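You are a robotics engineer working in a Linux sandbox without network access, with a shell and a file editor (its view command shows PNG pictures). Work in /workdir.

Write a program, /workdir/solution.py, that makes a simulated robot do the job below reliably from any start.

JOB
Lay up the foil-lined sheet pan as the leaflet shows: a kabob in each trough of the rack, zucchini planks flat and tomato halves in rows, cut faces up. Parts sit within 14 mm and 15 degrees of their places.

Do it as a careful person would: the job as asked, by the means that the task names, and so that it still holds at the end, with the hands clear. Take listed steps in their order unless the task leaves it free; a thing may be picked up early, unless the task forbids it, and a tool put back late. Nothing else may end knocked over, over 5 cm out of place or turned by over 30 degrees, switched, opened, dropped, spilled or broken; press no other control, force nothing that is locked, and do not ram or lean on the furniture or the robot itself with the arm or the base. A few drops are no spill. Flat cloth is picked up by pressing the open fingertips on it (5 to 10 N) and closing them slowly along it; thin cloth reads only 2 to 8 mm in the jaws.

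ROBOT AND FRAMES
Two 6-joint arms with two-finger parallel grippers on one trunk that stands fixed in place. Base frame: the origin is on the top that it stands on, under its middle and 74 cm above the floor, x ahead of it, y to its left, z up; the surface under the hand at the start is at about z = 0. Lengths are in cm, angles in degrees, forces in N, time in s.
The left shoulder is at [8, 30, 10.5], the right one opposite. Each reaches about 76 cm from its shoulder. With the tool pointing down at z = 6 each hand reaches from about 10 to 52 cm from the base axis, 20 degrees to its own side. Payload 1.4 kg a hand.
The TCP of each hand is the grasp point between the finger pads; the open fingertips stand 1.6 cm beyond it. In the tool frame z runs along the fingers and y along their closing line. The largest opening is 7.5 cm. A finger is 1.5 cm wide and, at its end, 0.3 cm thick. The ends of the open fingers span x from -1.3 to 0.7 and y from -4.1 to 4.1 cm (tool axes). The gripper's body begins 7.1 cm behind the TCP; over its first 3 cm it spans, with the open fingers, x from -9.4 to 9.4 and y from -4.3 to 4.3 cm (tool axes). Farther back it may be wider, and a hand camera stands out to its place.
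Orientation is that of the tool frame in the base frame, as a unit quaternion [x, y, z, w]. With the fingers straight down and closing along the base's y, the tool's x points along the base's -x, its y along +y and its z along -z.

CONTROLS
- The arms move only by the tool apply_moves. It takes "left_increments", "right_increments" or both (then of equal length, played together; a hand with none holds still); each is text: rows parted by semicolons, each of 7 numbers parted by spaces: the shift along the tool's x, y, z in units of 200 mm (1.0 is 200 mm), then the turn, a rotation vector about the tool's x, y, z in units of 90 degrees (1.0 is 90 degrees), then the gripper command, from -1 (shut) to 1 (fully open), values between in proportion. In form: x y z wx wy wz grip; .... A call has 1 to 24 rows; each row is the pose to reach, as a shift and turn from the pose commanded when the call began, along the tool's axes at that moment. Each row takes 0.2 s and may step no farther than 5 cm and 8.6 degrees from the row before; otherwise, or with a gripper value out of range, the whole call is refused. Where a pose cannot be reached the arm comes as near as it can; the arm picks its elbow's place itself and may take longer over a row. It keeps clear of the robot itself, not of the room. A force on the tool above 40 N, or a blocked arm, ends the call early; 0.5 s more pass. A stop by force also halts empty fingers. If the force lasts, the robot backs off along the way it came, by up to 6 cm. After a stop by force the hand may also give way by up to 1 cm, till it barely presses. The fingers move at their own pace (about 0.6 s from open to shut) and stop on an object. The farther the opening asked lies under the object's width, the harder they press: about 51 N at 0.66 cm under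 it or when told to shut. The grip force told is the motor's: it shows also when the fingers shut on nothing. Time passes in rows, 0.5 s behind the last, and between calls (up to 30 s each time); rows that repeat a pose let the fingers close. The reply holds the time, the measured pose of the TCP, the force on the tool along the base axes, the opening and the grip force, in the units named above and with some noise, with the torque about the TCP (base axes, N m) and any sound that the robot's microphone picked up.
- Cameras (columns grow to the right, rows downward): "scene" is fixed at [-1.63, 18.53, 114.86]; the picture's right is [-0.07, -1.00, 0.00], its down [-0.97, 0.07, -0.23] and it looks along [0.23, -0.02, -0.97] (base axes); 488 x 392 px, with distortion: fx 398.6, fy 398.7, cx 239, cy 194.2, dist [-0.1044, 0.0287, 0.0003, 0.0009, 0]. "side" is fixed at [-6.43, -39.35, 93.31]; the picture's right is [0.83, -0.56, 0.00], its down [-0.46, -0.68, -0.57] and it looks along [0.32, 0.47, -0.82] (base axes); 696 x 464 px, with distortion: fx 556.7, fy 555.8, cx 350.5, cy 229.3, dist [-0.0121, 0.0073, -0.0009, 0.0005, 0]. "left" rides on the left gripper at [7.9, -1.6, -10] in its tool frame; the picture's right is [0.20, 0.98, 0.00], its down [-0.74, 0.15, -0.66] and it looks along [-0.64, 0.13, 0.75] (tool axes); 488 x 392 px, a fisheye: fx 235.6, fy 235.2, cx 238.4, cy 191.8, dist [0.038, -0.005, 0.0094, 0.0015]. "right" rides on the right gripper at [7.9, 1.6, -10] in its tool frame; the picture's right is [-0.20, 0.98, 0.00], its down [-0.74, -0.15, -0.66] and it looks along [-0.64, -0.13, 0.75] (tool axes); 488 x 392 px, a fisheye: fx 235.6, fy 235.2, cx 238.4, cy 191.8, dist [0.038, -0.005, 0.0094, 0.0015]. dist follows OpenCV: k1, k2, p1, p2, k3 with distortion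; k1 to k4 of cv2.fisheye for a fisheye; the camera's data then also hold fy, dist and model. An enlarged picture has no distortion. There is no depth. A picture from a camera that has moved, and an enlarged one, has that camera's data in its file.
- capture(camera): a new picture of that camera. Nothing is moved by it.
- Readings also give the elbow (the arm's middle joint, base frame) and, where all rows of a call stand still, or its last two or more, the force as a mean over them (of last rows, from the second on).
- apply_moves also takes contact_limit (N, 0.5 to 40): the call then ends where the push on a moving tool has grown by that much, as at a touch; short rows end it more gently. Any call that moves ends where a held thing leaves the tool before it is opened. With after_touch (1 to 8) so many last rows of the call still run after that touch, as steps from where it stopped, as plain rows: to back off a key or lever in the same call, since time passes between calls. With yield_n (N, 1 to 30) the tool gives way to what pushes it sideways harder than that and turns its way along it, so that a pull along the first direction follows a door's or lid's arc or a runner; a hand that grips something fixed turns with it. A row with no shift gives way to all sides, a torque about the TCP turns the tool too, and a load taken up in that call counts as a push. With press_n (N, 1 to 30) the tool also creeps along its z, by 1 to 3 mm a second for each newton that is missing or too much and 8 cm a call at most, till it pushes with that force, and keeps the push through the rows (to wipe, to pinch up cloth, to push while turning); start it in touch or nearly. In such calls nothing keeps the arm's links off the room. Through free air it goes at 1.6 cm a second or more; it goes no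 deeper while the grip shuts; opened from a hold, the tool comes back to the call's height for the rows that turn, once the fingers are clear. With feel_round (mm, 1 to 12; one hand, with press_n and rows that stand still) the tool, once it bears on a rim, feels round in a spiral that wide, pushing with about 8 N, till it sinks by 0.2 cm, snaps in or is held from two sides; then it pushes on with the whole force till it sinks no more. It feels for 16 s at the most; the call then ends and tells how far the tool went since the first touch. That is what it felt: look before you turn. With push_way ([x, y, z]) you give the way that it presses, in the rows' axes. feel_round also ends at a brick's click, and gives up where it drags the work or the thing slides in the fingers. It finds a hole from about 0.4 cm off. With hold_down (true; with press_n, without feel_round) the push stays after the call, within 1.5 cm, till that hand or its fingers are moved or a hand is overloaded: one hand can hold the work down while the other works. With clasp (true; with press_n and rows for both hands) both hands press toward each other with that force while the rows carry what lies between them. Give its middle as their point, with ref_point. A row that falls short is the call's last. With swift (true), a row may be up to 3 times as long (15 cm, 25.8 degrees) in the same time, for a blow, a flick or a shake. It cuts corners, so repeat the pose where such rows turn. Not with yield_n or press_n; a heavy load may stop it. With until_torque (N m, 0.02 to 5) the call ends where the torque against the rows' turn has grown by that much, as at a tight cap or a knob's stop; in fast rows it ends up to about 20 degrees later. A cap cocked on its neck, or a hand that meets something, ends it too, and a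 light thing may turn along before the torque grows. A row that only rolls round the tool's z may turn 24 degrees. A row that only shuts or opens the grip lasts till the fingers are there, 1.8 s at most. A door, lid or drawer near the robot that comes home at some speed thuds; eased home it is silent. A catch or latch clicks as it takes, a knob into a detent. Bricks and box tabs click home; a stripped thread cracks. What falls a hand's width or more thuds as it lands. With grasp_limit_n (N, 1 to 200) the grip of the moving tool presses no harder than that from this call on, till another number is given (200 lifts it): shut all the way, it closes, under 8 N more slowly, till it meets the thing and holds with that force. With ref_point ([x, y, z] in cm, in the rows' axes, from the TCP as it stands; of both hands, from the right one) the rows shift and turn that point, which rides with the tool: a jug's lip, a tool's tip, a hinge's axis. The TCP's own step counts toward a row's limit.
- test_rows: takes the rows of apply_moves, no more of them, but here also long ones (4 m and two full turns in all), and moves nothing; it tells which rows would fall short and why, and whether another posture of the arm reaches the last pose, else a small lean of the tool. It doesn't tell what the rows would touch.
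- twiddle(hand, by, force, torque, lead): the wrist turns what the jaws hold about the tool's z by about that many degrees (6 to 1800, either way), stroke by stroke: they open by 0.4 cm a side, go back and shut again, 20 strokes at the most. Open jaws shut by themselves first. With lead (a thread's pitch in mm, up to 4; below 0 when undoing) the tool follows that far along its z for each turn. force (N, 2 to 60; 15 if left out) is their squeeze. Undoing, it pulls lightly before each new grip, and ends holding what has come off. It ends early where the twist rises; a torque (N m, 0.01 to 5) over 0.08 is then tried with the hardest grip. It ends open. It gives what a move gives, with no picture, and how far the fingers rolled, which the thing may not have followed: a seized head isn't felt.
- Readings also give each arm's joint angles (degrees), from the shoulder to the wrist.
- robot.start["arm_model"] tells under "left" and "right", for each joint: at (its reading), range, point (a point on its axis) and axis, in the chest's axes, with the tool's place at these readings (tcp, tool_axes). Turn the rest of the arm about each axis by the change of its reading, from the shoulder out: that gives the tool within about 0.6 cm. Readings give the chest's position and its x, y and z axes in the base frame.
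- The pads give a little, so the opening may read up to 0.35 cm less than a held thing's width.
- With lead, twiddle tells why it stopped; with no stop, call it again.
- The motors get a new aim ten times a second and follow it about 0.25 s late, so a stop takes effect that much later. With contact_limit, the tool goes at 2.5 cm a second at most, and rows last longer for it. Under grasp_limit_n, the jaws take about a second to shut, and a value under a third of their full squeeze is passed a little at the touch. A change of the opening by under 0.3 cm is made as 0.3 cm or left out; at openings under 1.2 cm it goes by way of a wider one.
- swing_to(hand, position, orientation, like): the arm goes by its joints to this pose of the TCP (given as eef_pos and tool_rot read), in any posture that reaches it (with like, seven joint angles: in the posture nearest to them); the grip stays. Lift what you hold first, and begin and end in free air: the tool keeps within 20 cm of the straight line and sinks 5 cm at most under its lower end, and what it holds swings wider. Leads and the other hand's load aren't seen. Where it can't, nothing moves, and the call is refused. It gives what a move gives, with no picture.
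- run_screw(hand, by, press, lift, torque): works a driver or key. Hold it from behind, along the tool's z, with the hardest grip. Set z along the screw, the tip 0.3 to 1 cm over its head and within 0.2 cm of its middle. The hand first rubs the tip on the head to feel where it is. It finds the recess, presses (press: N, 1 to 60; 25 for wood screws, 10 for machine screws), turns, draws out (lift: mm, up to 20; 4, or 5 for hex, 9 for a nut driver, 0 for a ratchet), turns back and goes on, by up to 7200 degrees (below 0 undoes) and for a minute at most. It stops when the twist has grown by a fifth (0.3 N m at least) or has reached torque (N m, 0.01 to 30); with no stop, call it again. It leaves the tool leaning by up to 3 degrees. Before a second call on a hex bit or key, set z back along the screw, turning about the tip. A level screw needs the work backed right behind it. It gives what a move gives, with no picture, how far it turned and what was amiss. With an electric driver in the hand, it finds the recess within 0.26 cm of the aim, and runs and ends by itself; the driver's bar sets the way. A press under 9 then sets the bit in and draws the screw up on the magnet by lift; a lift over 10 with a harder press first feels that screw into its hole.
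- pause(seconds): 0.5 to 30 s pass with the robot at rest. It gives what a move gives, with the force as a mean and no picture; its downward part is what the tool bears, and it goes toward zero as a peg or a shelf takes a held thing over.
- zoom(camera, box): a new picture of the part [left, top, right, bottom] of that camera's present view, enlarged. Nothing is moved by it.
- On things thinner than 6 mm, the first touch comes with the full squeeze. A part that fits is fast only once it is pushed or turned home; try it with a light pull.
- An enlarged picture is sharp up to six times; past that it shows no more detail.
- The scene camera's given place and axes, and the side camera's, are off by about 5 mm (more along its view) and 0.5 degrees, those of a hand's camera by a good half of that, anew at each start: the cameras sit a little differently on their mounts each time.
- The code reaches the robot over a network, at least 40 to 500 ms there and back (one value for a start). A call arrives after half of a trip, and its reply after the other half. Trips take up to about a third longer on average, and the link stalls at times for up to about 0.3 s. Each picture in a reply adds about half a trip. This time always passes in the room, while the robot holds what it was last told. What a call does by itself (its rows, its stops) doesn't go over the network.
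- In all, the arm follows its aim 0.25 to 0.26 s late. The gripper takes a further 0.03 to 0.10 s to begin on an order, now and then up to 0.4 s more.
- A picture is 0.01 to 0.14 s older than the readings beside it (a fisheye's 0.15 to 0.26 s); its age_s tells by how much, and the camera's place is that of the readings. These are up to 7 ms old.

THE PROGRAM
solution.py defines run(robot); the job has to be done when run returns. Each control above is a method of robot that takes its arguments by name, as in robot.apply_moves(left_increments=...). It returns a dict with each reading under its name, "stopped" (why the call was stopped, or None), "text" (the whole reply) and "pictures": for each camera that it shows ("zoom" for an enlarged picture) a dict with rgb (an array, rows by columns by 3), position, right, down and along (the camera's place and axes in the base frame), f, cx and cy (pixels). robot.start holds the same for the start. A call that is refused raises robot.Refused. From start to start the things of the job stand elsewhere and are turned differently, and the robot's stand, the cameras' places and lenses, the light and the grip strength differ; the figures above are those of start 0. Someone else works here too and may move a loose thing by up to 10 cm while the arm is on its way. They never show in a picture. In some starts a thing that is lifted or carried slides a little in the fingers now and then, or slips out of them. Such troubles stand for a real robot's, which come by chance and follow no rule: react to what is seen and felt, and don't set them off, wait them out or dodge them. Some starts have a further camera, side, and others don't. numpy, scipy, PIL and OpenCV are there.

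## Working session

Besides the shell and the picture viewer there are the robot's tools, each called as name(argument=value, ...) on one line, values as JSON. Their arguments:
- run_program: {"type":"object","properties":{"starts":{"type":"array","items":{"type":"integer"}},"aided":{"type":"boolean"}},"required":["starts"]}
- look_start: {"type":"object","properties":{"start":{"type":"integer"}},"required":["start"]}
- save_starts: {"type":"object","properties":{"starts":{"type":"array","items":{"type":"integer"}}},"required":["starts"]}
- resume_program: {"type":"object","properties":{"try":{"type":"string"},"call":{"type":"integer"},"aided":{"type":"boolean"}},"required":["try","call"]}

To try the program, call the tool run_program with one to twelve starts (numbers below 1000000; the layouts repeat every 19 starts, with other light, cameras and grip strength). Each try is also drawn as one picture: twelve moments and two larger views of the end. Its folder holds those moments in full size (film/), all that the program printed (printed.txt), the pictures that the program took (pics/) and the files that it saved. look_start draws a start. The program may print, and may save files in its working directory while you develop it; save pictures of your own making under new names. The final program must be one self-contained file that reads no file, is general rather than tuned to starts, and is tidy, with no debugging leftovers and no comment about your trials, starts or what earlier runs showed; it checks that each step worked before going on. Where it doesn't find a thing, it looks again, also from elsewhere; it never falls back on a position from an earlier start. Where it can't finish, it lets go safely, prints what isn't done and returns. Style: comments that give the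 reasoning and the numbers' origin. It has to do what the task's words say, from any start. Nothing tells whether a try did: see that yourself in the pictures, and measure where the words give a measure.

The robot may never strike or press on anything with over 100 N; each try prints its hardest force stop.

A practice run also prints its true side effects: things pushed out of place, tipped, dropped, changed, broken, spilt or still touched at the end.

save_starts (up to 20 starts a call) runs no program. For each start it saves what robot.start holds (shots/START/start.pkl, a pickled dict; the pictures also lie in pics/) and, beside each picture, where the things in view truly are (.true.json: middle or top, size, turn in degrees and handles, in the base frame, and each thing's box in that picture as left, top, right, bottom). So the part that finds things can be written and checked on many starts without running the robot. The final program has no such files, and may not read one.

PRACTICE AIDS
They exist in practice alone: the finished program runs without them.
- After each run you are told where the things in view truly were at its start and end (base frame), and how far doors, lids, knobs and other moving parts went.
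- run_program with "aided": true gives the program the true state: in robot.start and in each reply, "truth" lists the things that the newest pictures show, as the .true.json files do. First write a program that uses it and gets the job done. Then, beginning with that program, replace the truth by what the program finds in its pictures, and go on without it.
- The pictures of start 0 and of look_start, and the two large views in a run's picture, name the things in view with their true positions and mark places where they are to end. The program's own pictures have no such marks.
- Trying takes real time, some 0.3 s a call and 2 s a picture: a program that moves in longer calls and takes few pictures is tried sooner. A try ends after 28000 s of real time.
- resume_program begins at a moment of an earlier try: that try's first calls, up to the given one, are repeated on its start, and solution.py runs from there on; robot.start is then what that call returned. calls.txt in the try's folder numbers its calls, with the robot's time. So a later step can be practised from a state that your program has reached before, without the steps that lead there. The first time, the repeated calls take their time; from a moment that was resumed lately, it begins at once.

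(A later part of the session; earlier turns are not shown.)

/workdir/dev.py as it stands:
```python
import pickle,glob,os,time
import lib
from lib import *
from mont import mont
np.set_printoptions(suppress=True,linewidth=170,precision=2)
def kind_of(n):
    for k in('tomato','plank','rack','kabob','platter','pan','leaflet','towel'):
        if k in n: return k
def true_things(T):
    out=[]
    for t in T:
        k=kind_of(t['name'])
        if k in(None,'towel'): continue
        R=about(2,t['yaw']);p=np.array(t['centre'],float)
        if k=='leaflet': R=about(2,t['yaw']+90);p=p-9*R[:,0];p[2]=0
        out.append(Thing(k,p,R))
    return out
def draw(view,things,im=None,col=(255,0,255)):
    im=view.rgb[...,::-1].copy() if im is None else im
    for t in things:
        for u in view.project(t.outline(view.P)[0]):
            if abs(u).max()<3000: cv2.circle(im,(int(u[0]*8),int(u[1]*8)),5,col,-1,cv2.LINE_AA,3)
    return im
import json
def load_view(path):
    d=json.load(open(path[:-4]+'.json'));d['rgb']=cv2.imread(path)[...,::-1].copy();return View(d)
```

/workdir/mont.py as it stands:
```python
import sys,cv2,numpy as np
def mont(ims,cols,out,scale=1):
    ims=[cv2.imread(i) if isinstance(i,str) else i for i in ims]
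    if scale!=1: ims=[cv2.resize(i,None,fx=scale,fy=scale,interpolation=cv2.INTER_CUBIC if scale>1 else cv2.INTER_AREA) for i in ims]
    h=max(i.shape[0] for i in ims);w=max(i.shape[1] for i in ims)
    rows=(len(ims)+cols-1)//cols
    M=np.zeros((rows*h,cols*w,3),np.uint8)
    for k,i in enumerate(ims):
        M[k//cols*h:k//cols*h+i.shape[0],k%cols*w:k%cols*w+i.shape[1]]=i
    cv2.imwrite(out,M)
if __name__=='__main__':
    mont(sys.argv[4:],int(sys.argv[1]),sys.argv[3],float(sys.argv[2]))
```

```bash
cd /workdir && cat src/p5*.py
```

```text
# ---------------------------------------------------------------- planning

class Relief:
    """How high everything on the counter stands, for keeping the hand clear of it."""

    def __init__(self, things, towel):
        self.chart = chart = Chart(.2)
        points = chart.points(0)
        z = floor_at(things, points)
        for thing in things:
            if thing.kind == 'leaflet':
                x, y, _ = np.moveaxis(thing.local(points), -1, 0)
                z[(x > 0) & (np.abs(y) < 21)] = np.minimum(x * 1.75 + .5, 27)[(x > 0) & (np.abs(y) < 21)]
                z[x > 20.5] = 99                        # it stands with its back to the wall
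            elif thing.kind == 'rack':
                x, y, _ = np.moveaxis(thing.local(points), -1, 0)
                inside = (np.abs(x) < 6.2) & (np.abs(y) < 9.4)
                z[inside & (np.abs(y[..., None] - ROWS).min(-1) < 1.65)] = thing.p[2] + RIM_Z
                z[inside & (np.abs(x) > 5.9)] = thing.p[2] + 1.3
        for thing in things:
            if thing.kind in FOOD:
                area = chart.paint(thing.hull())
                z[area] = np.maximum(z[area], thing.hull()[:, 2].max())
        cloth = np.zeros(chart.shape, np.uint8)
        cloth[tuple(chart.index(towel).T)] = 1
        z = np.maximum(z, 5 * cv2.dilate(cloth, chart.disc(.8)))
        # The robot's own feet and mast, and the wall to its right, which is 63 cm away or more.
        for foot in FOOT_AXIS.values():
            z[norm(points[..., :2] - foot[:2]) < 5.5] = 15
        z[norm(points) < 5] = 40
        z[points[..., 1] < min([-62] + [thing.p[1] - 13 for thing in things if thing.kind in FOOD])] = 99
        self.heights = {margin: cv2.dilate(z.astype(np.float32), chart.disc(margin)) for margin in (.2, .5, 1.3)}

    def room(self, points, margin):
        """How far each point is above all that lies within the margin of it."""
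        return points[:, 2] - self.heights[margin][tuple(self.chart.index(points).T)]

    def body_room(self, side, p, R, margin=1.3):
        elbow, forearm, wrist = posture(side, p, R)[1][2:5]
        links = np.array([(elbow + forearm) / 2, forearm, wrist])[:, None] + ring(4, -3)[::4]
        return self.room(np.vstack([BODY @ R.T + p, links.reshape(-1, 3)]), margin)


def overlap(a, b, margin):
    """Whether two things come within the margin of each other, seen from above."""
    grown = (a.hull()[:, None] + ring(margin, 0)[::3]).reshape(-1, 3)
    outlines = [cv2.convexHull(points[:, :2].astype(np.float32)) for points in (grown, b.hull())]
    return cv2.intersectConvexConvex(*outlines)[0] > 0


def crowding(things, spot, margin):
    """The parts that lie on or near the spot; the rack that bears it does not count."""
    return [thing for thing in things if thing.kind in STEPS and overlap(spot, thing, margin)
            and not (thing.kind == 'rack' and spot.p[2] > thing.p[2] + .6)]


# Per kind: the width between the pads, the height above the middle at which they bear (the widest
# part), how far the fingertips may reach past that (best first), and the gaps to try beside it.
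GRIPS = {'rack': (3.5, RIM_Z, (1., .7, .45), (.38,)),
         'kabob': (3.1, 0., (.9, .6, .3), (1., .6, .3)),
         'plank': (3.7, .6, (1., .75, .5), (1., .6, .3)),
         'tomato': (4.8, .8, (1.2, .9, .6), (.9, .6, .3))}
TILTS = (0, -10, 10, 18, -20, 25, -30, 31, 36, 40, 44, 47)
LEANS = {'rack': (0,), 'kabob': (0, -8, 8, -15, 15, -22, 22, -28, 28, -33, 33),
         'plank': (0, -7, 7, -14, 14, -20, 20), 'tomato': (0, -7, 7, -13, 13)}
LIFT = 1.5
HOVER = 3.5         # the fingertips then clear any food that lies on the counter or a platter

# What must be the same where a thing is taken and where it is put down: the tool's tilt and lean,
# where it holds the thing (along and across, from its middle) and how deep the fingers reach.
Style = collections.namedtuple('Style', 'tilt lean along across depth')
# A hand's pose round a thing. With a skew, the closing jaws turn the thing by that angle.
Grasp = collections.namedtuple('Grasp', 'cost hand style p R opening skew')
Plan = collections.namedtuple('Plan', 'cost thing take put place')


def back(R, height):
    """The shift backwards along the fingers that raises the tool by that height."""
    return R[:, 2] * height / R[2, 2]


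def grasps(hand, thing, relief, release=False, styles=None, stretch=False):
    """The cheapest grasp of each style for taking the thing, or for letting it go there.

    Upright is best; tilting and leaning the tool lengthens the reach. A kabob is round, so it may
    be put down with another lean than it was taken with; a tomato may be taken from any side.
    With stretch, a long thing may also be taken askew or near one end, and a tomato with a lean.
    """
    kind = thing.kind
    width, level, depths, gaps = GRIPS[kind]
    yaws = range(0, 360, 12) if kind == 'tomato' else (thing.yaw, thing.yaw + 180)
    holds = grid((0, -2.5, 2.5), ROWS[1:3]).tolist() if kind == 'rack' else [(0, 0)]        # its inner troughs
    leans, skews = LEANS[kind] if stretch or styles or kind != 'tomato' else (0,), (0,)
    if stretch and kind in ('kabob', 'plank'):
        holds, skews = [(x, 0) for x in (0, -1.5, 1.5, -2.8, 2.8)], (0, -18, 18, -32, 32)
    if styles is not None:
        holds = {(style.along, style.across) for style in styles}
    best = {}
    if norm(thing.p - FOOT_AXIS[hand.side]) > 73:
        return best
    for yaw, tilt, lean, hold, skew in itertools.product(yaws, TILTS, leans, holds, skews):
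        choices = [Style(tilt, 0 if kind == 'kabob' else lean, *hold, depth) for depth in depths]
        choices = [style for style in choices if styles is None or style in styles]
        if not choices:
            continue
        R = tool_axes(yaw + skew, tilt, lean)
        centre = thing.p + thing.R @ about(2, yaw - thing.yaw) @ [*hold, level] - .1 * R[:, 0]
        # An empty hand comes and goes along its fingers; a load goes straight up and down.
        p = centre - (TIP - depths[0]) * R[:, 2]
        base = hand.strain(p, R)
        if (base == np.inf or hand.strain(p + (HOVER + 1 if release else LIFT) * UP, R) == np.inf
                or hand.strain(p + back(R, HOVER + 1), R) == np.inf):
            continue
        base += (tilt / 30) ** 2 + (lean / (14 if kind == 'kabob' else 9)) ** 2 + (skew / 20) ** 2 + abs(hold[0]) / 1.5
        # Askew, the thing is wider between the pads, and their own breadth (2.4) adds to that.
        span = (width + 2.4 * np.sin(np.radians(abs(skew)))) / np.cos(np.radians(skew))
        lowest = (finger_points(width) @ R[2]).reshape(-1, 2).min(0)
        for style in choices:
            p = centre - (TIP - style.depth) * R[:, 2]
            body = relief.body_room(hand.side, p, R, .5).min()
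            # Leaning, the higher finger must still reach well below a flat thing's upper edge.
            if body < .4 or (kind != 'kabob' and p[2] + lowest.max() > centre[2] - .3):
                continue
            crowded = ramp(-relief.body_room(hand.side, p, R).min(), -1.5, 0)
            for gap in (.05,) if release else gaps:       # opening, a finger may brush a neighbour
                opening = min(span + 2 * gap, OPEN)
                points = finger_points(opening) @ R.T + p
                tight, roomy = relief.room(points, .2).min(), relief.room(points, .5).min()
                cost = (base + 1.5 * (depths[0] - style.depth) + (0 if release else 1.5 * (gaps[0] - gap) ** 2)
                        + 2 * max(.35 - tight, 0) + .6 * ramp(-roomy, 0, .5) + crowded)
                if tight > .08 and (style not in best or cost < best[style].cost):
                    best[style] = Grasp(cost, hand, style, p, R, opening, skew)
    return best


def cheapest(by_style, count):
    return sorted(by_style, key=lambda style: by_style[style].cost)[:count]


def least_cost(options):
    return min((option.cost for option in options), default=np.inf)


def lifted(thing):
    """The thing as it is let go: just above its seat, so that it is never pressed on it."""
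    return Thing(thing.kind, thing.p + (.3 if thing.kind == 'kabob' else .15) * UP, thing.R)


def release_pose(held, grasp, place, relief):
    """The planned pose for letting go, corrected for how the thing truly lies in the fingers."""
    hand, goal = grasp.hand, lifted(place)
    yaw = 0 if held.kind == 'tomato' else wrap(place.yaw - heading(grasp.R @ held.R[:, 0]), 180)
    level = about(2, yaw) @ grasp.R
    axes = level @ held.R
    # A slant of a few degrees is within the error of measuring it; a kabob's roll does not matter.
    slant = np.cross(axes[:, 2], place.R[:, 2])
    if held.kind == 'kabob':
        slant = np.cross(axes[:, 0], place.R[:, 0]) * np.sign(axes[:, 0] @ place.R[:, 0])
    slant *= ramp(np.degrees(norm(slant)), *((1.5, 3) if held.kind == 'rack' else (4, 8)))
    for share in (1, .6, .3, 0):
        R = turn(share * slant) @ level
        p = goal.p - R @ held.p
        p[2] += goal.hull()[:, 2].min() - (held.hull() @ R.T + p)[:, 2].min()
        if (max(hand.strain(p, R), hand.strain(p + HOVER * UP, R)) < np.inf and relief.body_room(hand.side, p, R, .5).min() > .3
                and relief.room(finger_points(hand.width + .1) @ R.T + p, .2).min() > 0):
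            break
    return p, R


def free_spots(things, relief, thing, near):
    """Places off the pan, on flat ground, where the thing would have room all round; nearest first."""
    spots = grid(np.arange(14, 54, 2.5), np.arange(-45, 60, 2.5))
    round_it = rounded(*(HULL[thing.kind][:, :2].max(0) + .4), 1, 0)
    round_it = np.vstack([(round_it + np.roll(round_it, 1, 0)) / 2, round_it]) * np.array([.3, .65, 1])[:, None, None]
    for xy in spots[np.argsort(norm(spots - near[:2]))]:
        for yaw in (0,) if thing.kind == 'tomato' else (90, 0, 45, 135):
            spot = rest(things, thing.kind, xy, yaw)
            below = round_it.reshape(-1, 3) @ spot.R.T + spot.p - HALF_HEIGHT[thing.kind] * UP
            if (below[0, 2] < .45 and relief.room(below, 1.3).min() > -.05 and norm(spot.p - thing.p) > 3
                    and not any(pan.kind == 'pan' and overlap(spot, pan, .1) for pan in things)):
                yield spot


def plans(hands, things, relief, thing, place, suits=bool):
    """Ways to move the thing towards its place, best first.

    What no hand can take and put in one go, or only awkwardly, is first set down within easy
    reach of the hand that suits its place. With no place given, it is just put out of the way,
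    on a spot that `suits`.
    """
    def pairs(takes, puts, target, extra=0):
        return [Plan(takes[style].cost + puts[style].cost + extra, thing, takes[style], puts[style], target)
                for style in takes if style in puts]

    for stretch in (False, True):
        takes = {hand: grasps(hand, thing, relief, stretch=stretch) for hand in hands}
        easiest = min(least_cost(takes[hand].values()) for hand in hands)
        if easiest < 3:
            break
    if easiest == np.inf:
        return []
    found, near = [], thing.p
    if place is not None:
        puts = {hand: grasps(hand, lifted(place), relief, True) for hand in hands}
        found = [plan for hand in hands for plan in pairs(takes[hand], puts[hand], place)]
        finisher = min(hands, key=lambda hand: least_cost(puts[hand].values()))
        if not puts[finisher]:
            return []
        away = thing.p - FOOT_AXIS[finisher.side]
        near = FOOT_AXIS[finisher.side] + 28 * away / norm(away)
    if least_cost(found) > easiest + 2:
        relays = []
        for spot in itertools.islice(filter(suits, free_spots(things, relief, thing, near)), 200):
            onward = 0
            if place is not None:
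                again = grasps(finisher, spot, relief, False, cheapest(puts[finisher], 3))
                onward = 1.2 + least_cost(pairs(again, puts[finisher], place))
            for hand in hands if onward < np.inf else ():
                there = grasps(hand, lifted(spot), relief, True, cheapest(takes[hand], 4))
                relays += pairs(takes[hand], there, spot, onward)
            if len(relays) > 30:
                break
        found += relays
    return sorted(found, key=lambda plan: plan.cost)


def route(hand, start, goal, relief, load, margin):
    """Poses from start to goal, as low as will keep `load` (points in tool axes) `margin` above all.

    The hand swings round its arm's foot, which keeps the wrist within its range. At each end it
    may first rise, draw in or out, or step aside, to get clear of the leaflet, a wall or the foot.
    """
    foot = FOOT_AXIS[hand.side]

    def polar(p, R):
        azimuth = heading(p - foot)
        yaw, tilt, lean = tool_angles(R)
        return np.array([azimuth, norm((p - foot)[:2]), p[2], wrap(yaw - azimuth), tilt, lean])

    def pose(azimuth, radius, z, yaw, tilt, lean):
        return np.r_[foot[:2] + radius * about(2, azimuth)[:2, 0], z], tool_axes(azimuth + yaw, tilt, lean)

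    def room(p, R):
        return np.r_[relief.room(load @ R.T + p, 1.3) - margin, relief.body_room(hand.side, p, R) - 1]

    def leg(a, b, least=0, spared=0):
        change = np.abs(b - a)
        count = 1 + int(max(np.hypot(np.radians(change[0]) * max(a[1], b[1]), norm(change[1:3])) / 1.7,
                            (abs(b[0] + b[3] - a[0] - a[3]) + norm(change[4:])) / 3.2))
        for k in sorted(range(1, count + 1), key=lambda k: k * .618 % 1):       # scattered, to fail early
            p, R = pose(*(a + (b - a) * k / count))
            if (room(p, R) < least).any() or (k > spared and hand.strain(p, R) == np.inf):
                return None
        return [pose(*(a + (b - a) * k / count)) for k in range(count + 1)]

    ends = [polar(*start), polar(*goal)]

    @functools.lru_cache(None)
    def way_out(which, rise, radius, aside):
        end = ends[which]
        radius = radius or end[1]
        # The tool may tilt less where it is drawn in or out, and the arm can rise only when it is.
        upright = min(radius / end[1], end[1] / radius) ** 2
        via = np.r_[end[0] + aside, radius, end[2] + rise, end[3], end[4:] * upright]
        if room(*pose(*via)).min() < 0:
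            return None
        # Points that begin close to something may stay as close, but come no closer.
        poses = leg(end, via, np.minimum(room(*pose(*end)), 0) - .05, 1)
        return poses and (via, poses)

    def effort(which, rise, radius, aside):
        return rise + (1 + abs(radius - ends[which][1]) / 8 if radius else 0) + abs(aside) / 5

    options = list(itertools.product((0, 1, 2, 3.5, 5, 8), (0, 46, 38, 30, 24, 19), (0, -15, 15)))
    for first, last in sorted(itertools.product(options, options), key=lambda two: effort(0, *two[0]) + effort(1, *two[1])):
        if way_out(0, *first) and way_out(1, *last):
            (a, out), (b, home) = way_out(0, *first), way_out(1, *last)
            middle = leg(a, b)
            if middle:
                return out[1:] + middle[1:] + home[-2:0:-1] + [goal]
    return None
```

```bash
cd /workdir && cat src/p6*.py
```

```text
# ---------------------------------------------------------------- the job

# Places are in the pan's frame (x away from the robot, y to the
# left), measured off its drawing "from above"; the kabobs' places are the rack's troughs.
PLACES = {'rack': [(0, 8.5)],
          'plank': [(x, -3.65) for x in (7.4, 2.47, -2.47, -7.4)],
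          'tomato': [(x, -11.8) for x in (6.5, 0, -6.5)]}
COUNT = {'rack': 1, 'kabob': 4, 'plank': 4, 'tomato': 3}
# The grip's force (N) and least opening. Soft food dents from 7 N, and the jaws pass a low limit
# at the touch; an opening 0.6 cm under the width bounds that, and still lets a loss be felt.
SQUEEZE = {'rack': (30, 2.6), 'kabob': (5, 2.5), 'plank': (5, 3.1), 'tomato': (2, 4.2)}
TOUCH = 8           # N; well above what the joints' friction shows in a slow move
# Where the arms wait (azimuth outwards, radius): behind the work, or else spread to either side.
PARKS = ((125, 22), (20, 36), (75, 19))
ROUNDS = 60         # twelve moves do the job; the rest is for relays and mishaps


class Job:
    def __init__(self, robot):
        self.robot = robot
        self.hands = [Hand(robot, side) for side in ('left', 'right')]
        self.scene = View(robot.start['pictures']['scene'])
        self.things, self.towel = [], np.zeros((0, 3))
        self.moves = collections.Counter()              # made so far for each step
        self.setbacks = 0                               # moves in a row that failed
        self.close_views = []                           # of a spot where a thing was looked for in vain

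    def all(self, kind):
        return [thing for thing in self.things if thing.kind == kind]

    def others(self, thing):
        return [other for other in self.things if other is not thing]

    def relief(self, without=None):
        return Relief(self.others(without), self.towel)

    # ---- looking

    def zoom(self, centre, half):
        """An enlarged scene picture of the counter round the centre."""
        uv = self.scene.project(np.c_[grid((-1, 1), (-1, 1)) * half + centre, np.full(4, 2.)])
        frame = np.array(self.scene.free.shape[::-1])
        size = frame * min((np.ptp(uv, axis=0) / frame).max(), 1)
        corner = np.clip((uv.min(0) + uv.max(0) - size) / 2, 0, frame - size)
        box = [int(value) for value in (*corner, *(corner + size))]
        return View(self.robot.zoom(camera='scene', box=box)['pictures']['zoom'])

    def overview(self, park):
        for hand in self.hands:
            self.park(hand, *park)
        return [self.zoom((x, y), (24, 28)) for x in (14, 52) for y in (-36, 6, 48)]

    def survey(self):
        """Finds everything afresh."""
        views, expected = self.overview(PARKS[0]), self.all('rack')
        self.things = []
        self.towel = self.note(views, expected)

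    def note(self, views, racks=()):
        """Adds what the views show and is not known yet. Returns the points that the towel covers."""
        if not self.all('pan'):
            self.things = find_fixtures(views)
        for expected in [] if self.all('rack') else [*racks, None]:
            # A close picture of where the rack should be, or else of wherever it seems to be.
            rough = expected or find_rack(views, self.things, Chart(.2, (0, -24), (64, 76)), range(0, 180, 3))[0]
            close = self.zoom(rough.p[:2], (15, 15))
            rack, match = find_rack([close], self.things, Chart(.08, rough.p[:2] - 16, rough.p[:2] + 16),
                                    rough.yaw + np.arange(-4, 4.1, .8), expected)
            dbg_rack(self, close, rack, match, self.things)                                    #D
            if match > (1.4 if expected else 1.1):
                self.things.append(rack)
                break
        food, towel = find_food(views, self.things)
        self.things += [thing for thing in food if all(norm(thing.p - other.p) > 2.5 for other in self.all(thing.kind))]
        dbg_survey(self, views)                                                                #D
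        return towel

    def other_views(self):
        """Views from elsewhere: with the arms parked differently, then from each hand all round it."""
        while self.close_views:
            yield [self.close_views.pop()]
        for park in PARKS[1:]:
            yield self.overview(park)
        for hand, other in (self.hands, self.hands[::-1]):
            self.park(other, *PARKS[0])
            for azimuth, (radius, yaw) in itertools.product((-70, -25, 20, 65), ((20, -80), (30, 0))):
                if self.look_from(hand, *hand.station(azimuth, radius, 15, yaw)):
                    view = hand.picture()
                    hand.locate(view, self.things)
                    yield [hand.in_room(view)]

    def search(self, kind, count):
        """Looks on until that many things of the kind are known."""
        log('SEARCH', kind)                                                                    #D
        for views in self.other_views():
            self.note(views)
            if len(self.all(kind)) >= count:
                break
        for hand in self.hands:
            self.park(hand, *PARKS[0])

    # ---- moving

    def travel(self, hand, p, R, relief, load=None):
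        """Through the air to the pose; with a load it goes low and slowly."""
        points = finger_points(hand.width)
        points, margin = (points, 2.) if load is None else (np.vstack([points, load.hull()]), 1.)
        poses = route(hand, hand.pose(), (p, R), relief, points, margin)
        if poses is None:
            raise Stopped('there is no clear way')
        hand.follow(poses[1:-1:2] + poses[-1:] if load is None else poses, 3.8 if load is None else 2.2)

    def look_from(self, hand, p, R):
        """Takes the empty hand there, if it can."""
        try:
            self.travel(hand, p, R, self.relief())
        except Stopped:
            return False
        return True

    def park(self, hand, azimuth, radius):
        station = hand.station(azimuth, radius, 13)
        if norm(hand.pose()[0] - station[0]) > 3 and not self.look_from(hand, *station):
            p, R = hand.pose()                          # from a tight spot, the way out is backwards
            hand.follow([(p + back(R, 4), R)], 1.)
            self.travel(hand, *station, self.relief())
        if hand.grip < 1:
            hand.jaws(OPEN)                             # after a grip, the jaws are exact again only from here

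    def calibrate(self, hand):
        """Looks at the platter and the pan from a few sides, to learn the arm's errors."""
        foot = FOOT_AXIS[hand.side]
        platter = min(self.all('platter') or self.all('pan'), key=lambda thing: norm(thing.p - foot))
        between = (platter.p + self.all('pan')[0].p) / 2
        for centre, yaw, tilt in ((platter.p, 0, 0), (platter.p, 70, 10), (between, 0, 20), (between, -70, 0)):
            away = (centre - foot)[:2]
            p = np.r_[foot[:2] + away * np.clip(norm(away), 24, 38) / norm(away), 10]
            if self.look_from(hand, p, tool_axes(heading(away) + yaw, tilt)):
                hand.locate(hand.picture(), self.things)
        self.park(hand, *PARKS[0])

    def take(self, thing, grasp):
        """Picks the thing up. Returns its pose in the tool's frame."""
        hand, kind = grasp.hand, thing.kind
        hand.jaws(grasp.opening)
        self.travel(hand, grasp.p + back(grasp.R, HOVER), grasp.R, self.relief())
        view = hand.picture()
        hand.locate(view, self.things)
        view = hand.in_room(view)
        slack = spread([.2, .2, .1], [1, 1, 1.5]) if kind == 'rack' else spread([.5, .5, .15], [1.5, 1.5, 5])
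        if thing.R[2, 2] < .9999:                       # on an edge, its height and tilt are only guessed
            slack = slack + spread([0, 0, .25], [3, 3, 0])
        motion = best_fit(view, [thing], thing.p, slack, 4)[0]
        seen = thing.moved(motion, thing.p)
        support = view.support(seen)[0]
        dbg_seen(hand, view, seen, motion, support)                                            #D
        if support < .5:
            self.close_views = [view]
            raise Stopped('it is no longer where it was')
        self.close_views = []
        swing = about(2, 0 if kind == 'tomato' else np.degrees(motion[5]))
        p, R = seen.p + swing @ (grasp.p - thing.p), swing @ grasp.R
        hand.arrive(p + back(R, HOVER - 1), R, .2, 1.5)
        hand.arrive(p + back(R, .7), R, .2, 1., contact_limit=TOUCH)
        dbg_force(hand, p + back(R, .7))                                                       #D
        hand.arrive(p, R, .12, .5, contact_limit=TOUCH)
        dbg_force(hand, p)                                                                     #D
        limit, least = SQUEEZE[kind]
        for harder, further in ((0, 0), (1, 0), (1, .4)):
            hand.jaws(least - further, limit + harder)
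            log('shut', hand.width, hand.force)                                                #D
            if hand.holds():
                break
        else:
            raise Stopped('the jaws closed on nothing')
        p, R = hand.pose()
        seen = seen.moved(np.r_[np.zeros(5), np.radians(grasp.skew)], p + R[:, 2])
        held = Thing(kind, (seen.p - p) @ R, R.T @ seen.R)
        held.p[1] = -grasp.style.across                 # the jaws centre it
        hand.follow([(p + LIFT * UP, R), (p + LIFT * UP + back(R, HOVER - LIFT), R)], 1.)
        return self.inspect(hand, held)[0]

    def inspect(self, hand, held):
        """How the thing lies in the fingers now, and the view with the thing masked out."""
        if not hand.holds():
            raise Stopped('it slipped out of the fingers')
        view = hand.picture()
        guess, pads = Thing(held.kind, held.p + hand.finger_shift(), held.R), hand.finger_shift() + [0, 0, .7]
        slack = spread([.3, .15, .2], [3, 3, 1]) if held.kind == 'rack' else spread([.5, .12, .3], [5, 8, 3])
        motion = best_fit(view, [guess], pads, slack, 6)[0]
        seen = guess.moved(motion, pads)
        support = view.support(seen)[0]
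        dbg_seen(hand, view, seen, motion, support)                                            #D
        if support > .4:
            held = Thing(held.kind, seen.p - hand.finger_shift(), seen.R)
        return held, view.masked(seen.hull())

    def put(self, thing, held, grasp, place):
        """Carries the held thing to the place and lets it go there."""
        hand, relief = grasp.hand, self.relief(thing)
        p, R = release_pose(held, grasp, place, relief)
        self.travel(hand, p + HOVER * UP, R, relief, held)
        held, view = self.inspect(hand, held)
        hand.locate(view, self.others(thing))
        log('  pan support', np.array(hand.in_room(view).support(self.all('pan')[0])))          #D
        p, R = release_pose(held, grasp, place, relief)
        hand.arrive(p + (HOVER - .5) * UP, R, .2, 1.5)
        hand.arrive(p + .7 * UP, R, .2, 1., contact_limit=TOUCH)
        dbg_force(hand, p + .7 * UP)                                                           #D
        with contextlib.suppress(Stopped):              # a touch this low is the seat itself
            hand.arrive(p, R, .12, .5, contact_limit=TOUCH)
        dbg_force(hand, p)                                                                     #D
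        self.things = self.others(thing) + [place]
        self.let_go(hand)

    def let_go(self, hand):
        """Opens just enough not to touch the neighbours, and draws back along the fingers."""
        hand.jaws(hand.width + .7)
        log('opened', hand.width)                                                              #D
        p, R = hand.pose()
        hand.follow([(p + back(R, max(7 - p[2], 1)), R)], 1.2)

    def carry_out(self, plan):
        """Makes the move. After a mishap the hand ends empty and clear, ready for a new survey."""
        hand, held = plan.take.hand, None
        try:
            held = self.take(plan.thing, plan.take)
            self.put(plan.thing, held, plan.put, plan.place)
            self.setbacks = 0
        except Stopped as reason:
            print(f'The {plan.thing.kind} needs another try: {reason}.')
            self.setbacks += 1
            if held is not None and hand.holds():
                with contextlib.suppress(Stopped):      # back where it came from
                    return self.put(plan.thing, held, plan.take, plan.thing)
            with contextlib.suppress(Stopped):
                if hand.holds():                        # or at least down onto whatever is below
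                    p, R = hand.pose()
                    hand.follow([(np.r_[p[:2], plan.take.p[2]], R)], .5, contact_limit=4)
            self.let_go(hand)

    # ---- deciding

    def places(self, kind):
        pan = self.all('pan')[0]
        if kind == 'kabob':
            rack = self.all('rack')[0]
            spots = sorted((rack.p + y * rack.R[:, 1] for y in ROWS), key=lambda p: -p[0])
            return [rest([pan, rack], kind, p[:2], rack.yaw) for p in spots]
        return [rest([pan], kind, (pan.p + pan.R @ [x, y, 0])[:2], pan.yaw + 90) for x, y in PLACES[kind]]

    def state(self, kind):
        """The step's empty places, far ones first, and its things that are not in place.

        While a step is in hand, its things must lie well within the 1.4 cm and 15 degrees that
        are allowed. Later on, or after some tries, only what is near those limits is mended.
        """
        fussy = self.moves[kind] < COUNT[kind] + 5 and not any(self.moves[later] for later in STEPS[STEPS.index(kind) + 1:])
        shift, degrees = ((.6, 3) if fussy else (1.1, 6)) if kind == 'rack' else ((.8, 9) if fussy else (1.15, 12))

        def fits(thing, place):
            return (norm((thing.p - place.p)[:2]) < shift
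                    and (kind == 'tomato' or abs(wrap(thing.yaw - place.yaw, 180)) < degrees))

        places, things = self.places(kind), self.all(kind)
        return ([place for place in places if not any(fits(thing, place) for thing in things)],
                [thing for thing in things if not any(fits(thing, place) for place in places)])

    def choose(self, options):
        """The best plan that has a clear way. After repeated setbacks, another one than before."""
        def passable(plan):
            take, put = plan.take, plan.put
            fingers = finger_points(take.opening)
            load = np.vstack([fingers, (plan.thing.hull() - take.p) @ take.R])
            above = take.p + back(take.R, HOVER), take.R
            return (route(take.hand, take.hand.pose(), above, self.relief(), fingers, 2.)
                    and route(take.hand, above, (put.p + HOVER * UP, put.R), self.relief(plan.thing), load, 1.))

        options = sorted(options, key=lambda plan: plan.cost)[:40]
        skip = 2 * max(self.setbacks - 1, 0) % max(len(options), 1)
        return next(filter(passable, options[skip:] + options[:skip]), None)

    def deliveries(self, loose, empty, gone=()):
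        """Plans that bring a loose thing towards an empty place, were the things in `gone` away."""
        for thing in loose:
            things = [other for other in self.others(thing) if other not in gone]
            free = [place for place in empty if not crowding(things, place, .2)]
            if free and not (thing.kind == 'rack' and crowding(things, thing, .1)):
                # Filling from the far side, the hand never has to pass over what it has laid.
                place = min(free, key=lambda place: norm(place.p - thing.p))
                place = place if norm(place.p - thing.p) < 4 else free[0]
                for plan in plans(self.hands, things, Relief(things, self.towel), thing, place)[:12]:
                    yield plan._replace(cost=plan.cost + norm(thing.p - place.p) / 10)

    def plan_step(self, empty, loose):
        """The next move of a step: a thing to an empty place, or else a hindrance out of the way."""
        plan = self.choose(self.deliveries(loose, empty))
        for margin, thing in itertools.product((.2, 1.5, 4., 12.), loose):
            if plan is not None:
                break
            spots = [thing] + empty
            near = {other for spot in spots for other in crowding(self.others(thing), spot, margin) if other.kind in FOOD}
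            if near and any(self.deliveries([thing], empty, near)):
                plan = self.choose(
                    option for other in near
                    for option in plans(self.hands, self.others(other), self.relief(other), other, None,
                                        lambda aside: not crowding(spots, aside, margin + 1))[:4])
        return plan

    def next_move(self):
        """The next move in the leaflet's order. None if all is done, or nothing more can be."""
        for kind in STEPS:
            empty, loose = self.state(kind)
            if empty and not loose:
                self.search(kind, len(self.all(kind)) + 1)
                empty, loose = self.state(kind)
            if empty:
                self.moves[kind] += 1
                return self.plan_step(empty, loose)
        return None

    def work(self):
        for number in range(ROUNDS + 1):
            self.survey()
            if not self.all('pan'):
                self.search('pan', 1)
            if not self.all('pan'):
                raise Stopped('the pan is not to be seen')
            if number == 0:
                for hand in self.hands:
                    self.calibrate(hand)
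                continue
            plan = self.next_move() if number < ROUNDS else None
            if plan is None:
                return
            log('MOVE', plan.thing.kind, plan.thing.p, plan.thing.yaw, '->', plan.place.p, plan.take.hand.side, np.array(plan.take.style), 'lean', tool_angles(plan.take.R)[2], 'skew', plan.take.skew, plan.take.opening, plan.take.cost, plan.put.cost)  #D
            self.carry_out(plan)

    def report(self):
        ready = self.all('pan') and self.all('rack')
        lacking = {kind: len(self.state(kind)[0]) if ready else COUNT[kind] for kind in STEPS}
        if any(lacking.values()):
            print('Not in place: ' + ', '.join(f'{count} x {kind}' for kind, count in lacking.items() if count))
        else:
            print('The pan is laid up as the leaflet shows.')


def run(robot):
    job = Job(robot)
    try:
        job.work()
    except Stopped as reason:
        print(f'Giving up: {reason}.')
    job.report()
```

```bash
cd /workdir && cat shim.py && cat ev.py && cat g4.py && cat p1.py && cat p6.py && ls runs | tail -20
```

```text
import pickle,time,traceback
np.set_printoptions(suppress=True,linewidth=170,precision=2)
LOG=open('log.txt','w');STATE={'n':0,'truth':None,'t':0};REC=[]
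def log(*a):
    print('%4d %3d'%(STATE['t'],STATE['n']),*[round(float(x),2) if isinstance(x,(float,np.floating)) else x for x in a],file=LOG,flush=True)
def _draw(view,things,im=None,col=(255,0,255)):
    im=view.rgb[...,::-1].copy() if im is None else im
    for t in things:
        for u in view.project(t.outline(view.P)[0]):
            if abs(u).max()<3000: cv2.circle(im,(int(u[0]*8),int(u[1]*8)),5,col,-1,cv2.LINE_AA,3)
    return im
def dbg_locate(hand,view,near,motion,p,score,cov):
    log('  locate',hand.side,'m',motion*[1,1,1,57,57,57],'score',score,'sd',np.sqrt(cov[:3,:3].trace()/3))
    cv2.imwrite('%03d_loc.jpg'%STATE['n'],_draw(view,[t.moved(motion,p) for t in near]))
def dbg_seen(hand,view,seen,motion,support):
    log('  seen',seen.kind,seen.p,'m',motion*[1,1,1,57,57,57],'support',support)
    cv2.imwrite('%03d_seen.jpg'%STATE['n'],_draw(view,[seen],col=(0,255,255)))
RACKS=[]
def dbg_rack(job,view,rack,match,fixtures):
    T=job.robot.truth.get(STATE['n'],[]);tr=[t for t in T if 'rack' in t['name']]
    log('rack',rack.p,rack.yaw,'match',match,'truth',[(t['centre'],t['yaw']) for t in tr])
    v=copy.copy(view);v.maps=None;v.free=None
    RACKS.append((v,T,[(t.kind,t.p,t.R) for t in fixtures],(rack.p,rack.R),match))
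    pickle.dump([(r[0].__dict__,*r[1:]) for r in RACKS],open('racks.pkl','wb'))
def dbg_force(hand,p):
    log('  at',hand.pose()[0]-p,'F',hand.reply[hand.side+'_wrist_force'])
def dbg_survey(job,views):
    ch=Chart(.2)
    for v in views:
        for i,c in enumerate('bgr'): v.maps[c]=v.rgb[...,2-i].astype(np.float32)
    m=ch.mosaic(views,'bgr',2)[0];im=np.dstack([m[c] for c in 'bgr']).astype(np.uint8)
    im[tuple(ch.index(job.towel[::7]).T)]=(255,255,0)
    for t in job.things:
        P=t.outline(job.scene.P)[0];r=P-job.scene.P;P=job.scene.P+r*((2-job.scene.P[2])/r[:,2:])
        im[tuple(ch.index(P).T)]=(255,0,255) if t.kind not in FOOD else (0,0,0) if t.kind=='plank' else (255,255,255)
    cv2.imwrite('%03d_survey.jpg'%STATE['n'],im[::-1,::-1])
    log('survey',' '.join('%s(%.1f %.1f %d%s)'%(t.kind[:3],*t.p[:2],t.yaw,' q%.2f'%t.q if hasattr(t,'q') and t.q<.6 else '') for t in sorted(job.things,key=lambda t:t.kind)))
    REC.append((STATE['n'],[(t.kind,t.p,t.R) for t in job.things],job.towel[::3],[(h.causes,h.finger_shift()) for h in job.hands]))
    pickle.dump(REC,open('rec.pkl','wb'))
class _Robot:
    def __init__(s,r): s.r=r;s.start=r.start;s.Refused=r.Refused;s.truth={}
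    def __getattr__(s,name):
        f=getattr(s.r,name)
        def call(**k):
            STATE['n']+=1
            r=f(**k)
            STATE['t']=r.get('time_s',STATE['t'])
            if r.get('truth'): s.truth[STATE['n']]=r['truth']
            if r.get('stopped'): log('  STOPPED',r['stopped'],r['text'][-400:].replace('\n',' | '))
            for line in r.get('text','').split('\n'):
                if 'sound' in line or 'short' in line: log('  TEXT',line[:200])
            return r
        return call
_run=run
def run(robot):
    r=_Robot(robot)
    try: _run(r)
    except Exception: log(traceback.format_exc());print(traceback.format_exc()[-600:])
    finally: pickle.dump(r.truth,open('truth.pkl','wb'))
"""final true errors of runs: python3 ev.py runs/NNN_*"""
from p1 import *
import sys,re
NOM={'rack':[(0,8.5)],'kabob':[(x,8.5) for x in (7.15,2.38,-2.38,-7.15)],'plank':[(x,-3.65) for x in (7.15,2.38,-2.38,-7.15)],'tomato':[(x,-11.85) for x in (6.53,0,-6.53)]}
for run in sys.argv[1:]:
    L=open(f'{run}/log.txt').read()
    T=pickle.load(open(f'{run}/truth.pkl','rb'));o=[]
    if T:
        last=max(T);truth=[]
        for n in range(last,last-7,-1):
            for t in T.get(n,[]):
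                if not any(s['name']==t['name'] and norm(np.array(s['centre'])-t['centre'])<.5 for s in truth): truth.append(t)
        th=true_things(truth)
    else: th=[Thing(*t) for t in pickle.load(open(f'{run}/rec.pkl','rb'))[-1][1]];truth=[]
    pan=[t for t in th if t.kind=='pan'][0]
    for k,P in NOM.items():
        E=[]
        for t in th:
            if t.kind==k:
                d=pan.local(t.p)[:2]-np.array(P);d=d[norm(d).argmin()];E.append([*d,0 if k=='tomato' else wrap(t.yaw-pan.yaw-90,180)])
        E=np.array(E).reshape(-1,3)
        o.append('%s%d %.2f (%+.1f %+.1f) %.0f°'%(k[0],len(E),norm(E[:,:2]).max(),*E[:,:2].mean(0),abs(E[:,2]).max()) if len(E) else k+' none')
    F=[float(x) for x in re.findall(r'shut \S+ (\S+)',L)]
    print(run[5:],*o,'| moves',L.count('MOVE'),'search',L.count('SEARCH'),'tilted',[t.get('tilt') for t in truth if t.get('tilt') and kind_of(t['name']) in STEPS])
PLAN=((4.5,30,{}),(4.4,30,{}),(4.3,8,{}))
PRE=6.6
def run(robot):
    out=open('log.txt','w')
    def j(w,dz=0,rows=1,**k):
        return robot.apply_moves(right_increments='; '.join(['0 0 %.5f 0 0 0 %.5f'%(dz/20,2*w/7.5-1)]*rows),**k)
    def s(r): return '%d/%.0f%s'%(round(100*r['right_grip_width']),r['right_gripper_force'],'!' if r['stopped'] else '')
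    for w,n,k in PLAN:
        res=[]
        for rep in range(n):
            j(7.5,grasp_limit_n=200);a=j(PRE)
            r=j(w,**k);r2=j(w,0,4)
            res.append(s(r)+('>'+s(r2) if r2['stopped'] or abs(r2['right_gripper_force']-r['right_gripper_force'])>2 else ''))
        print(w,k,*res,file=out,flush=True)
    j(7.5)
from dev import *
def groups(run):
    zs=sorted((int(os.path.basename(f).split('_')[0]),f) for f in glob.glob(f'{run}/pics/*_zoom.png'))
    G=[]
    for n,f in zs:
        if G and n-G[-1][-1][0]<=2: G[-1].append((n,f))
        else: G.append([(n,f)])
    return [[f for _,f in g] for g in G if len(g)>=6]
def surveys(run):
    rec=pickle.load(open(f'{run}/rec.pkl','rb'));T=pickle.load(open(f'{run}/truth.pkl','rb'))
    for g,r in zip(groups(run),rec):
        truth=[]
        for n in range(r[0]-7,r[0]+1):
            for t in T.get(n,[]):
                if not any(s['name']==t['name'] and norm(np.array(s['centre'])-t['centre'])<.5 for s in truth): truth.append(t)
        yield g,[Thing(*t) for t in r[1]],true_things(truth)
def rgbmosaic(views,ch,z):
    for v in views:
        for i,c in enumerate('bgr'): v.maps[c]=v.rgb[...,2-i].astype(np.float32)
    m=ch.mosaic(views,'bgr',z)[0];return np.dstack([m[c] for c in 'bgr']).astype(np.uint8)
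if __name__=='__main__':
  ims=[]
  for run in sorted(glob.glob('runs/011*')+glob.glob('runs/020*')):
    S=list(surveys(run));g,found,truth=S[min(len(S)-1,12)]
    views=[load_view(f) for f in g[:6]];pan=[t for t in truth if t.kind=='pan'][0]
    ch=Chart(.09,pan.p[:2]-(16,22),pan.p[:2]+(16,22));im=rgbmosaic(views,ch,2.2)
    ims.append(im[::-1,::-1])
  mont(ims,3,'v/m.png')
from p1 import *
D=pickle.load(open('pandata.pkl','rb'))
for run,g,truth in D[::2]:
    views=[load_view(f) for f in g[:6]];T=[Thing(*t) for t in truth]
    F=find_fixtures(views);o=[]
    for f in F:
        c=[t for t in T if t.kind==f.kind and norm((t.p-f.p)[:2])<3]
        o.append('%s %s'%(f.kind[:3],np.r_[(f.p-c[0].p)[:2],wrap(f.yaw-c[0].yaw,180)].round(1) if c else '?%s'%f.p[:2].round()))
    print(run[5:],*o)
013_start14
014_start14
015_start14
016_start14
017_start14
018_start14
019_start14
020_start1
020_start3
020_start4
021_start3
022_start3
023_start3
024_start3
025_start3
026_start3
027_start0
027_start2
027_start3
027_start5
```

```bash
cd /workdir && grep -n -E "MOVE|shut|STOPPED|opened|seen" runs/027_start2/log.txt | sed -n '40,90p' | cut -c1-220; sed -n '330,350p' runs/027_start2/calls.txt | cut -c1-400
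```

```text
109: 488 244   seen plank [ 0.27 -0.25  1.52] m [-0.12  0.04 -0.02 -0.6   1.6   0.63] support 0.89
110: 493 246   seen plank [ 0.34 -0.26  1.51] m [ 0.07  0.   -0.02  0.97 -0.16  0.33] support 0.67
115: 502 252 opened 4.29
118: 516 263 MOVE plank [ 18.75 -16.14   0.9 ] 39.13 -> [31.93  4.85  1.3 ] left [0. 0. 0. 0. 1.] lean 0.0 skew 0 5.7 0.15 0.0
120: 538 268   seen plank [ 18.76 -16.31   1.07] m [ 0.01 -0.16  0.17  0.66 -0.23 -1.75] support 0.76
123: 549 274 shut 3.59 4.9
124: 550 276   seen plank [-0.3  -0.09  0.99] m [ 0.06 -0.06 -0.05 -1.    0.11 -1.2 ] support 0.88
125: 562 279   seen plank [-0.23 -0.13  1.  ] m [ 0.05 -0.04  0.03  0.2   2.68  0.83] support 0.83
130: 570 284 opened 4.25
133: 582 295 MOVE plank [ 30.79 -14.31   1.3 ] 1.33 -> [27.03  5.4   1.3 ] right [0.  0.  0.  0.  0.5] lean 0.0 skew 0 5.7 1.05 0.75
135: 596 298   seen plank [ 30.74 -14.31   1.39] m [-0.05  0.01  0.09 -0.18  0.    0.56] support 0.86
138: 607 305 shut 3.59 5.1
139: 610 307   seen plank [ 0.16 -0.29  2.02] m [-0.09 -0.01  0.11 -0.78  1.23  0.19] support 0.86
140: 618 310   seen plank [ 0.06 -0.29  1.98] m [-0.11  0.01 -0.04  0.4   0.02  0.26] support 0.58
145: 626 315 opened 4.25
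148: 639 326 MOVE tomato [ 29.   -28.21   1.55] -0.04 -> [39.93 -4.27  1.55] right [0.  0.  0.  0.  1.2] lean 0.0 skew 0 6.6 0.0 0.0
150: 655 329   seen tomato [ 28.99 -28.23   1.56] m [-0.01 -0.02  0.01 -0.11  0.04  0.03] support 0.93
153: 667 337 shut 4.21 0.1
154: 671 340   STOPPED stopped in row 1 (right hand): the held thing left the tool; the commanded pose is now the measured one p_width: 4.21 | right_gripper_force: 0.0 | right_joint angles: [3.7, 7.5, 0.0, 119.7, 53.8, 8
155: 671 340 shut 4.21 0.0
156: 675 343   STOPPED stopped in row 1 (right hand): the held thing left the tool; the commanded pose is now the measured one p_width: 3.74 | right_gripper_force: 0.0 | right_joint angles: [3.7, 7.5, 0.0, 119.7, 53.9, 8
157: 675 343 shut 3.74 0.0
158: 681 348 opened 4.45
161: 690 358 MOVE tomato [ 28.94 -28.52   1.55] -0.05 -> [39.93 -4.27  1.55] right [0.  0.  0.  0.  1.2] lean 0.0 skew 0 6.6 0.0 0.0
163: 706 361   seen tomato [ 28.96 -28.01   1.54] m [ 0.02  0.51 -0.01 -0.09  0.   -0.03] support 0.48
164: 710 364 opened 7.25
167: 720 375 MOVE tomato [ 28.95 -28.51   1.55] -0.05 -> [39.92 -4.28  1.55] right [10.   0.   0.   0.   1.2] lean 0.0 skew 0 6.6 0.11 0.11
169: 736 378   seen tomato [ 28.97 -27.97   1.54] m [ 0.03  0.54 -0.01 -0.13 -0.06 -0.17] support 0.47
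170: 740 381 opened 7.25
173: 750 392 MOVE tomato [ 28.94 -28.51   1.55] -0.05 -> [39.92 -4.27  1.55] right [-20.    0.    0.    0.    1.2] lean 0.0 skew 0 6.6 0.44 0.44
175: 769 396   seen tomato [ 28.81 -28.14   1.54] m [-0.14  0.37 -0.01 -0.01 -0.06 -0.08] support 0.44
176: 773 399 opened 7.25
179: 784 411 MOVE tomato [ 51.02 -39.63   1.15] 0.14 -> [39.92 -4.28  1.55] right [0.  0.  0.  0.  1.2] lean 0.0 skew 0 6.6 0.0 0.0
181: 805 415   seen tomato [ 51.02 -39.7    1.22] m [ 0.   -0.07  0.07  0.25 -0.07 -0.09] support 0.78
184: 818 423 shut 4.33 5.7
185: 820 425   seen tomato [ 0.08 -0.28  1.64] m [-0.23 -0.    0.04 -0.93  1.54 -0.01] support 0.74
186: 828 428   seen tomato [ 0.03 -0.32  1.64] m [-0.08 -0.03  0.01  0.01  2.46 -0.02] support 0.75
191: 841 437 opened 4.99
194: 854 448 MOVE tomato [ 28.95 -28.52   1.55] -0.06 -> [33.47 -3.53  1.55] right [0.  0.  0.  0.  1.2] lean 0.0 skew 0 6.6 0.0 0.0
196: 869 451   seen tomato [ 28.96 -27.99   1.54] m [ 0.01  0.53 -0.01 -0.1  -0.05  0.06] support 0.49
197: 873 454 opened 7.29
200: 882 465 MOVE tomato [ 28.94 -28.51   1.55] -0.06 -> [33.47 -3.54  1.55] right [0.  0.  0.  0.  1.2] lean 0.0 skew 0 6.6 0.0 0.0
202: 897 468   seen tomato [ 28.94 -28.02   1.54] m [-0.    0.5  -0.01 -0.09 -0.05  0.08] support 0.49
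203: 902 471 opened 7.29
206: 911 482 MOVE tomato [ 28.94 -28.51   1.55] -0.05 -> [33.46 -3.54  1.55] right [10.   0.   0.   0.   1.2] lean 0.0 skew 0 6.6 0.11 0.11
208: 926 485   seen tomato [ 28.97 -27.95   1.54] m [ 0.02  0.56 -0.01 -0.14 -0.1  -0.35] support 0.48
209: 930 488 opened 7.29
212: 940 499 MOVE tomato [ 28.95 -28.51   1.55] -0.07 -> [33.47 -3.54  1.55] right [-20.    0.    0.    0.    1.2] lean 0.0 skew 0 6.6 0.44 0.44
214: 956 503   seen tomato [ 28.8  -28.85   1.55] m [-0.15 -0.34  0.    0.09 -0.07 -0.05] support 0.44
215: 961 506 opened 7.29
218: 972 518 MOVE tomato [ 28.95 -28.51   1.55] -0.06 -> [33.47 -3.54  1.55] right [-10.    0.    0.    0.    0.9] lean 0.0 skew 0 6.6 0.56 0.56
330 657.1 s apply_moves
331 658.7 s apply_moves
332 660.0 s apply_moves
333 661.5 s apply_moves
334 662.7 s apply_moves
335 664.0 s apply_moves
336 666.3 s apply_moves
337 667.7 s pause
338 669.0 s pause
339 670.3 s pause
340 671.0 s apply_moves
341 672.4 s pause
342 673.7 s pause
343 675.0 s apply_moves
344 676.4 s pause
345 677.8 s pause
346 679.1 s pause
347 680.5 s pause
348 681.5 s apply_moves
349 683.3 s apply_moves
350 688.9 s apply_moves
```

```bash
cd /workdir && ls runs/027_start2 | head -150 | tr '\n' ' '; sed -n '148,160p' runs/027_start2/log.txt | cut -c1-700; python3 mont.py 3 1 v/m.png runs/027_start2/329_seen.jpg runs/027_start2/361_seen.jpg runs/027_start2/415_seen.jpg
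```

```text
010_survey.jpg 012_loc.jpg 014_loc.jpg 016_loc.jpg 018_loc.jpg 023_loc.jpg 025_loc.jpg 027_loc.jpg 029_loc.jpg 038_survey.jpg 042_loc.jpg 042_seen.jpg 049_seen.jpg 052_loc.jpg 052_seen.jpg 068_survey.jpg 072_loc.jpg 072_seen.jpg 081_seen.jpg 083_loc.jpg 083_seen.jpg 1005_survey.jpg 1009_loc.jpg 1009_seen.jpg 101_survey.jpg 1024_survey.jpg 1028_loc.jpg 1028_seen.jpg 1043_survey.jpg 1047_loc.jpg 1047_seen.jpg 104_loc.jpg 104_seen.jpg 1062_survey.jpg 1065_loc.jpg 1065_seen.jpg 1079_survey.jpg 1082_loc.jpg 1082_seen.jpg 1096_survey.jpg 1100_loc.jpg 1100_seen.jpg 1115_survey.jpg 1118_loc.jpg 1118_seen.jpg 1133_survey.jpg 1137_loc.jpg 1137_seen.jpg 114_seen.jpg 1152_survey.jpg 1156_loc.jpg 1156_seen.jpg 1171_survey.jpg 1174_loc.jpg 1174_seen.jpg 117_loc.jpg 117_seen.jpg 1188_survey.jpg 1191_loc.jpg 1191_seen.jpg 1205_survey.jpg 1209_loc.jpg 1209_seen.jpg 1224_survey.jpg 1227_loc.jpg 1227_seen.jpg 1242_survey.jpg 1246_loc.jpg 1246_seen.jpg 1261_survey.jpg 1265_loc.jpg 1265_seen.jpg 1280_survey.jpg 132_survey.jpg 136_loc.jpg 136_seen.jpg 147_seen.jpg 150_loc.jpg 150_seen.jpg 166_survey.jpg 170_loc.jpg 170_seen.jpg 177_seen.jpg 182_loc.jpg 182_seen.jpg 197_survey.jpg 201_loc.jpg 201_seen.jpg 211_seen.jpg 213_loc.jpg 213_seen.jpg 231_survey.jpg 235_loc.jpg 235_seen.jpg 244_seen.jpg 246_loc.jpg 246_seen.jpg 263_survey.jpg 268_loc.jpg 268_seen.jpg 276_seen.jpg 279_loc.jpg 279_seen.jpg 295_survey.jpg 298_loc.jpg 298_seen.jpg 307_seen.jpg 310_loc.jpg 310_seen.jpg 326_survey.jpg 329_loc.jpg 329_seen.jpg 358_survey.jpg 361_loc.jpg 361_seen.jpg 375_survey.jpg 378_loc.jpg 378_seen.jpg 392_survey.jpg 396_loc.jpg 396_seen.jpg 411_survey.jpg 415_loc.jpg 415_seen.jpg 425_seen.jpg 428_loc.jpg 428_seen.jpg 448_survey.jpg 451_loc.jpg 451_seen.jpg 465_survey.jpg 468_loc.jpg 468_seen.jpg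 482_survey.jpg 485_loc.jpg 485_seen.jpg 499_survey.jpg 503_loc.jpg 503_seen.jpg 518_survey.jpg 522_loc.jpg 522_seen.jpg 537_survey.jpg 541_loc.jpg 541_seen.jpg 556_survey.jpg 560_loc.jpg 560_seen.jpg 575_survey.jpg 579_loc.jpg  639 326 MOVE tomato [ 29.   -28.21   1.55] -0.04 -> [39.93 -4.27  1.55] right [0.  0.  0.  0.  1.2] lean 0.0 skew 0 6.6 0.0 0.0
 655 329   locate right m [-0.1  -0.11  0.13  0.2   0.09  0.46] score 30.41 sd 0.2
 655 329   seen tomato [ 28.99 -28.23   1.56] m [-0.01 -0.02  0.01 -0.11  0.04  0.03] support 0.93
 660 332   at [-0.12 -0.   -0.09] F [-0.1, -0.5, -1.6]
 664 335   at [-0.03 -0.1  -0.07] F [0.5, 0.6, -0.3]
 667 337 shut 4.21 0.1
 671 340   STOPPED stopped in row 1 (right hand): the held thing left the tool; the commanded pose is now the measured one p_width: 4.21 | right_gripper_force: 0.0 | right_joint angles: [3.7, 7.5, 0.0, 119.7, 53.8, 89.3, 4.1] | right_elbow: [11.4, -29.59, 36.7] | right joints allow a turn about the tool's z of: [120.0, -130.0] | chest position: [-0.0, 0.01, 10.5] | chest axes: [[1.0, 0.0, 0.0], [0.0, 1.0, 0.0], [0.0, 0.0, 1.0]] | stopped in row 1 (right hand): the held thing left the tool; the commanded pose is now the measured one
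 671 340 shut 4.21 0.0
 675 343   STOPPED stopped in row 1 (right hand): the held thing left the tool; the commanded pose is now the measured one p_width: 3.74 | right_gripper_force: 0.0 | right_joint angles: [3.7, 7.5, 0.0, 119.7, 53.9, 89.3, 4.1] | right_elbow: [11.4, -29.59, 36.7] | right joints allow a turn about the tool's z of: [120.0, -130.0] | chest position: [-0.0, 0.01, 10.5] | chest axes: [[1.0, 0.0, 0.0], [0.0, 1.0, 0.0], [0.0, 0.0, 1.0]] | stopped in row 1 (right hand): the held thing left the tool; the commanded pose is now the measured one
 675 343 shut 3.74 0.0
 681 348 opened 4.45
 690 358 rack [35.72 16.68  1.7 ] 83.29 match 2.57 truth [([36.1, 17.2, 1.7], 84.0)]
 690 358 survey kab(42.8 15.9 82) kab(33.3 17.3 82) kab(28.5 17.5 82) kab(38.0 16.4 82) lea(54.4 4.1 -1) pan(34.8 8.2 -6) pla(27.2 5.4 83) pla(31.9 4.8 84) pla(41.9 3.7 84) pla(37.2 4.3 81) pla(38.8 39.3 89) pla(38.0 -22.8 88) rac(35.7 16.7 83) tom(51.0 -39.6 0) tom(65.5 -27.4 0) tom(28.9 -28.5 0)
```

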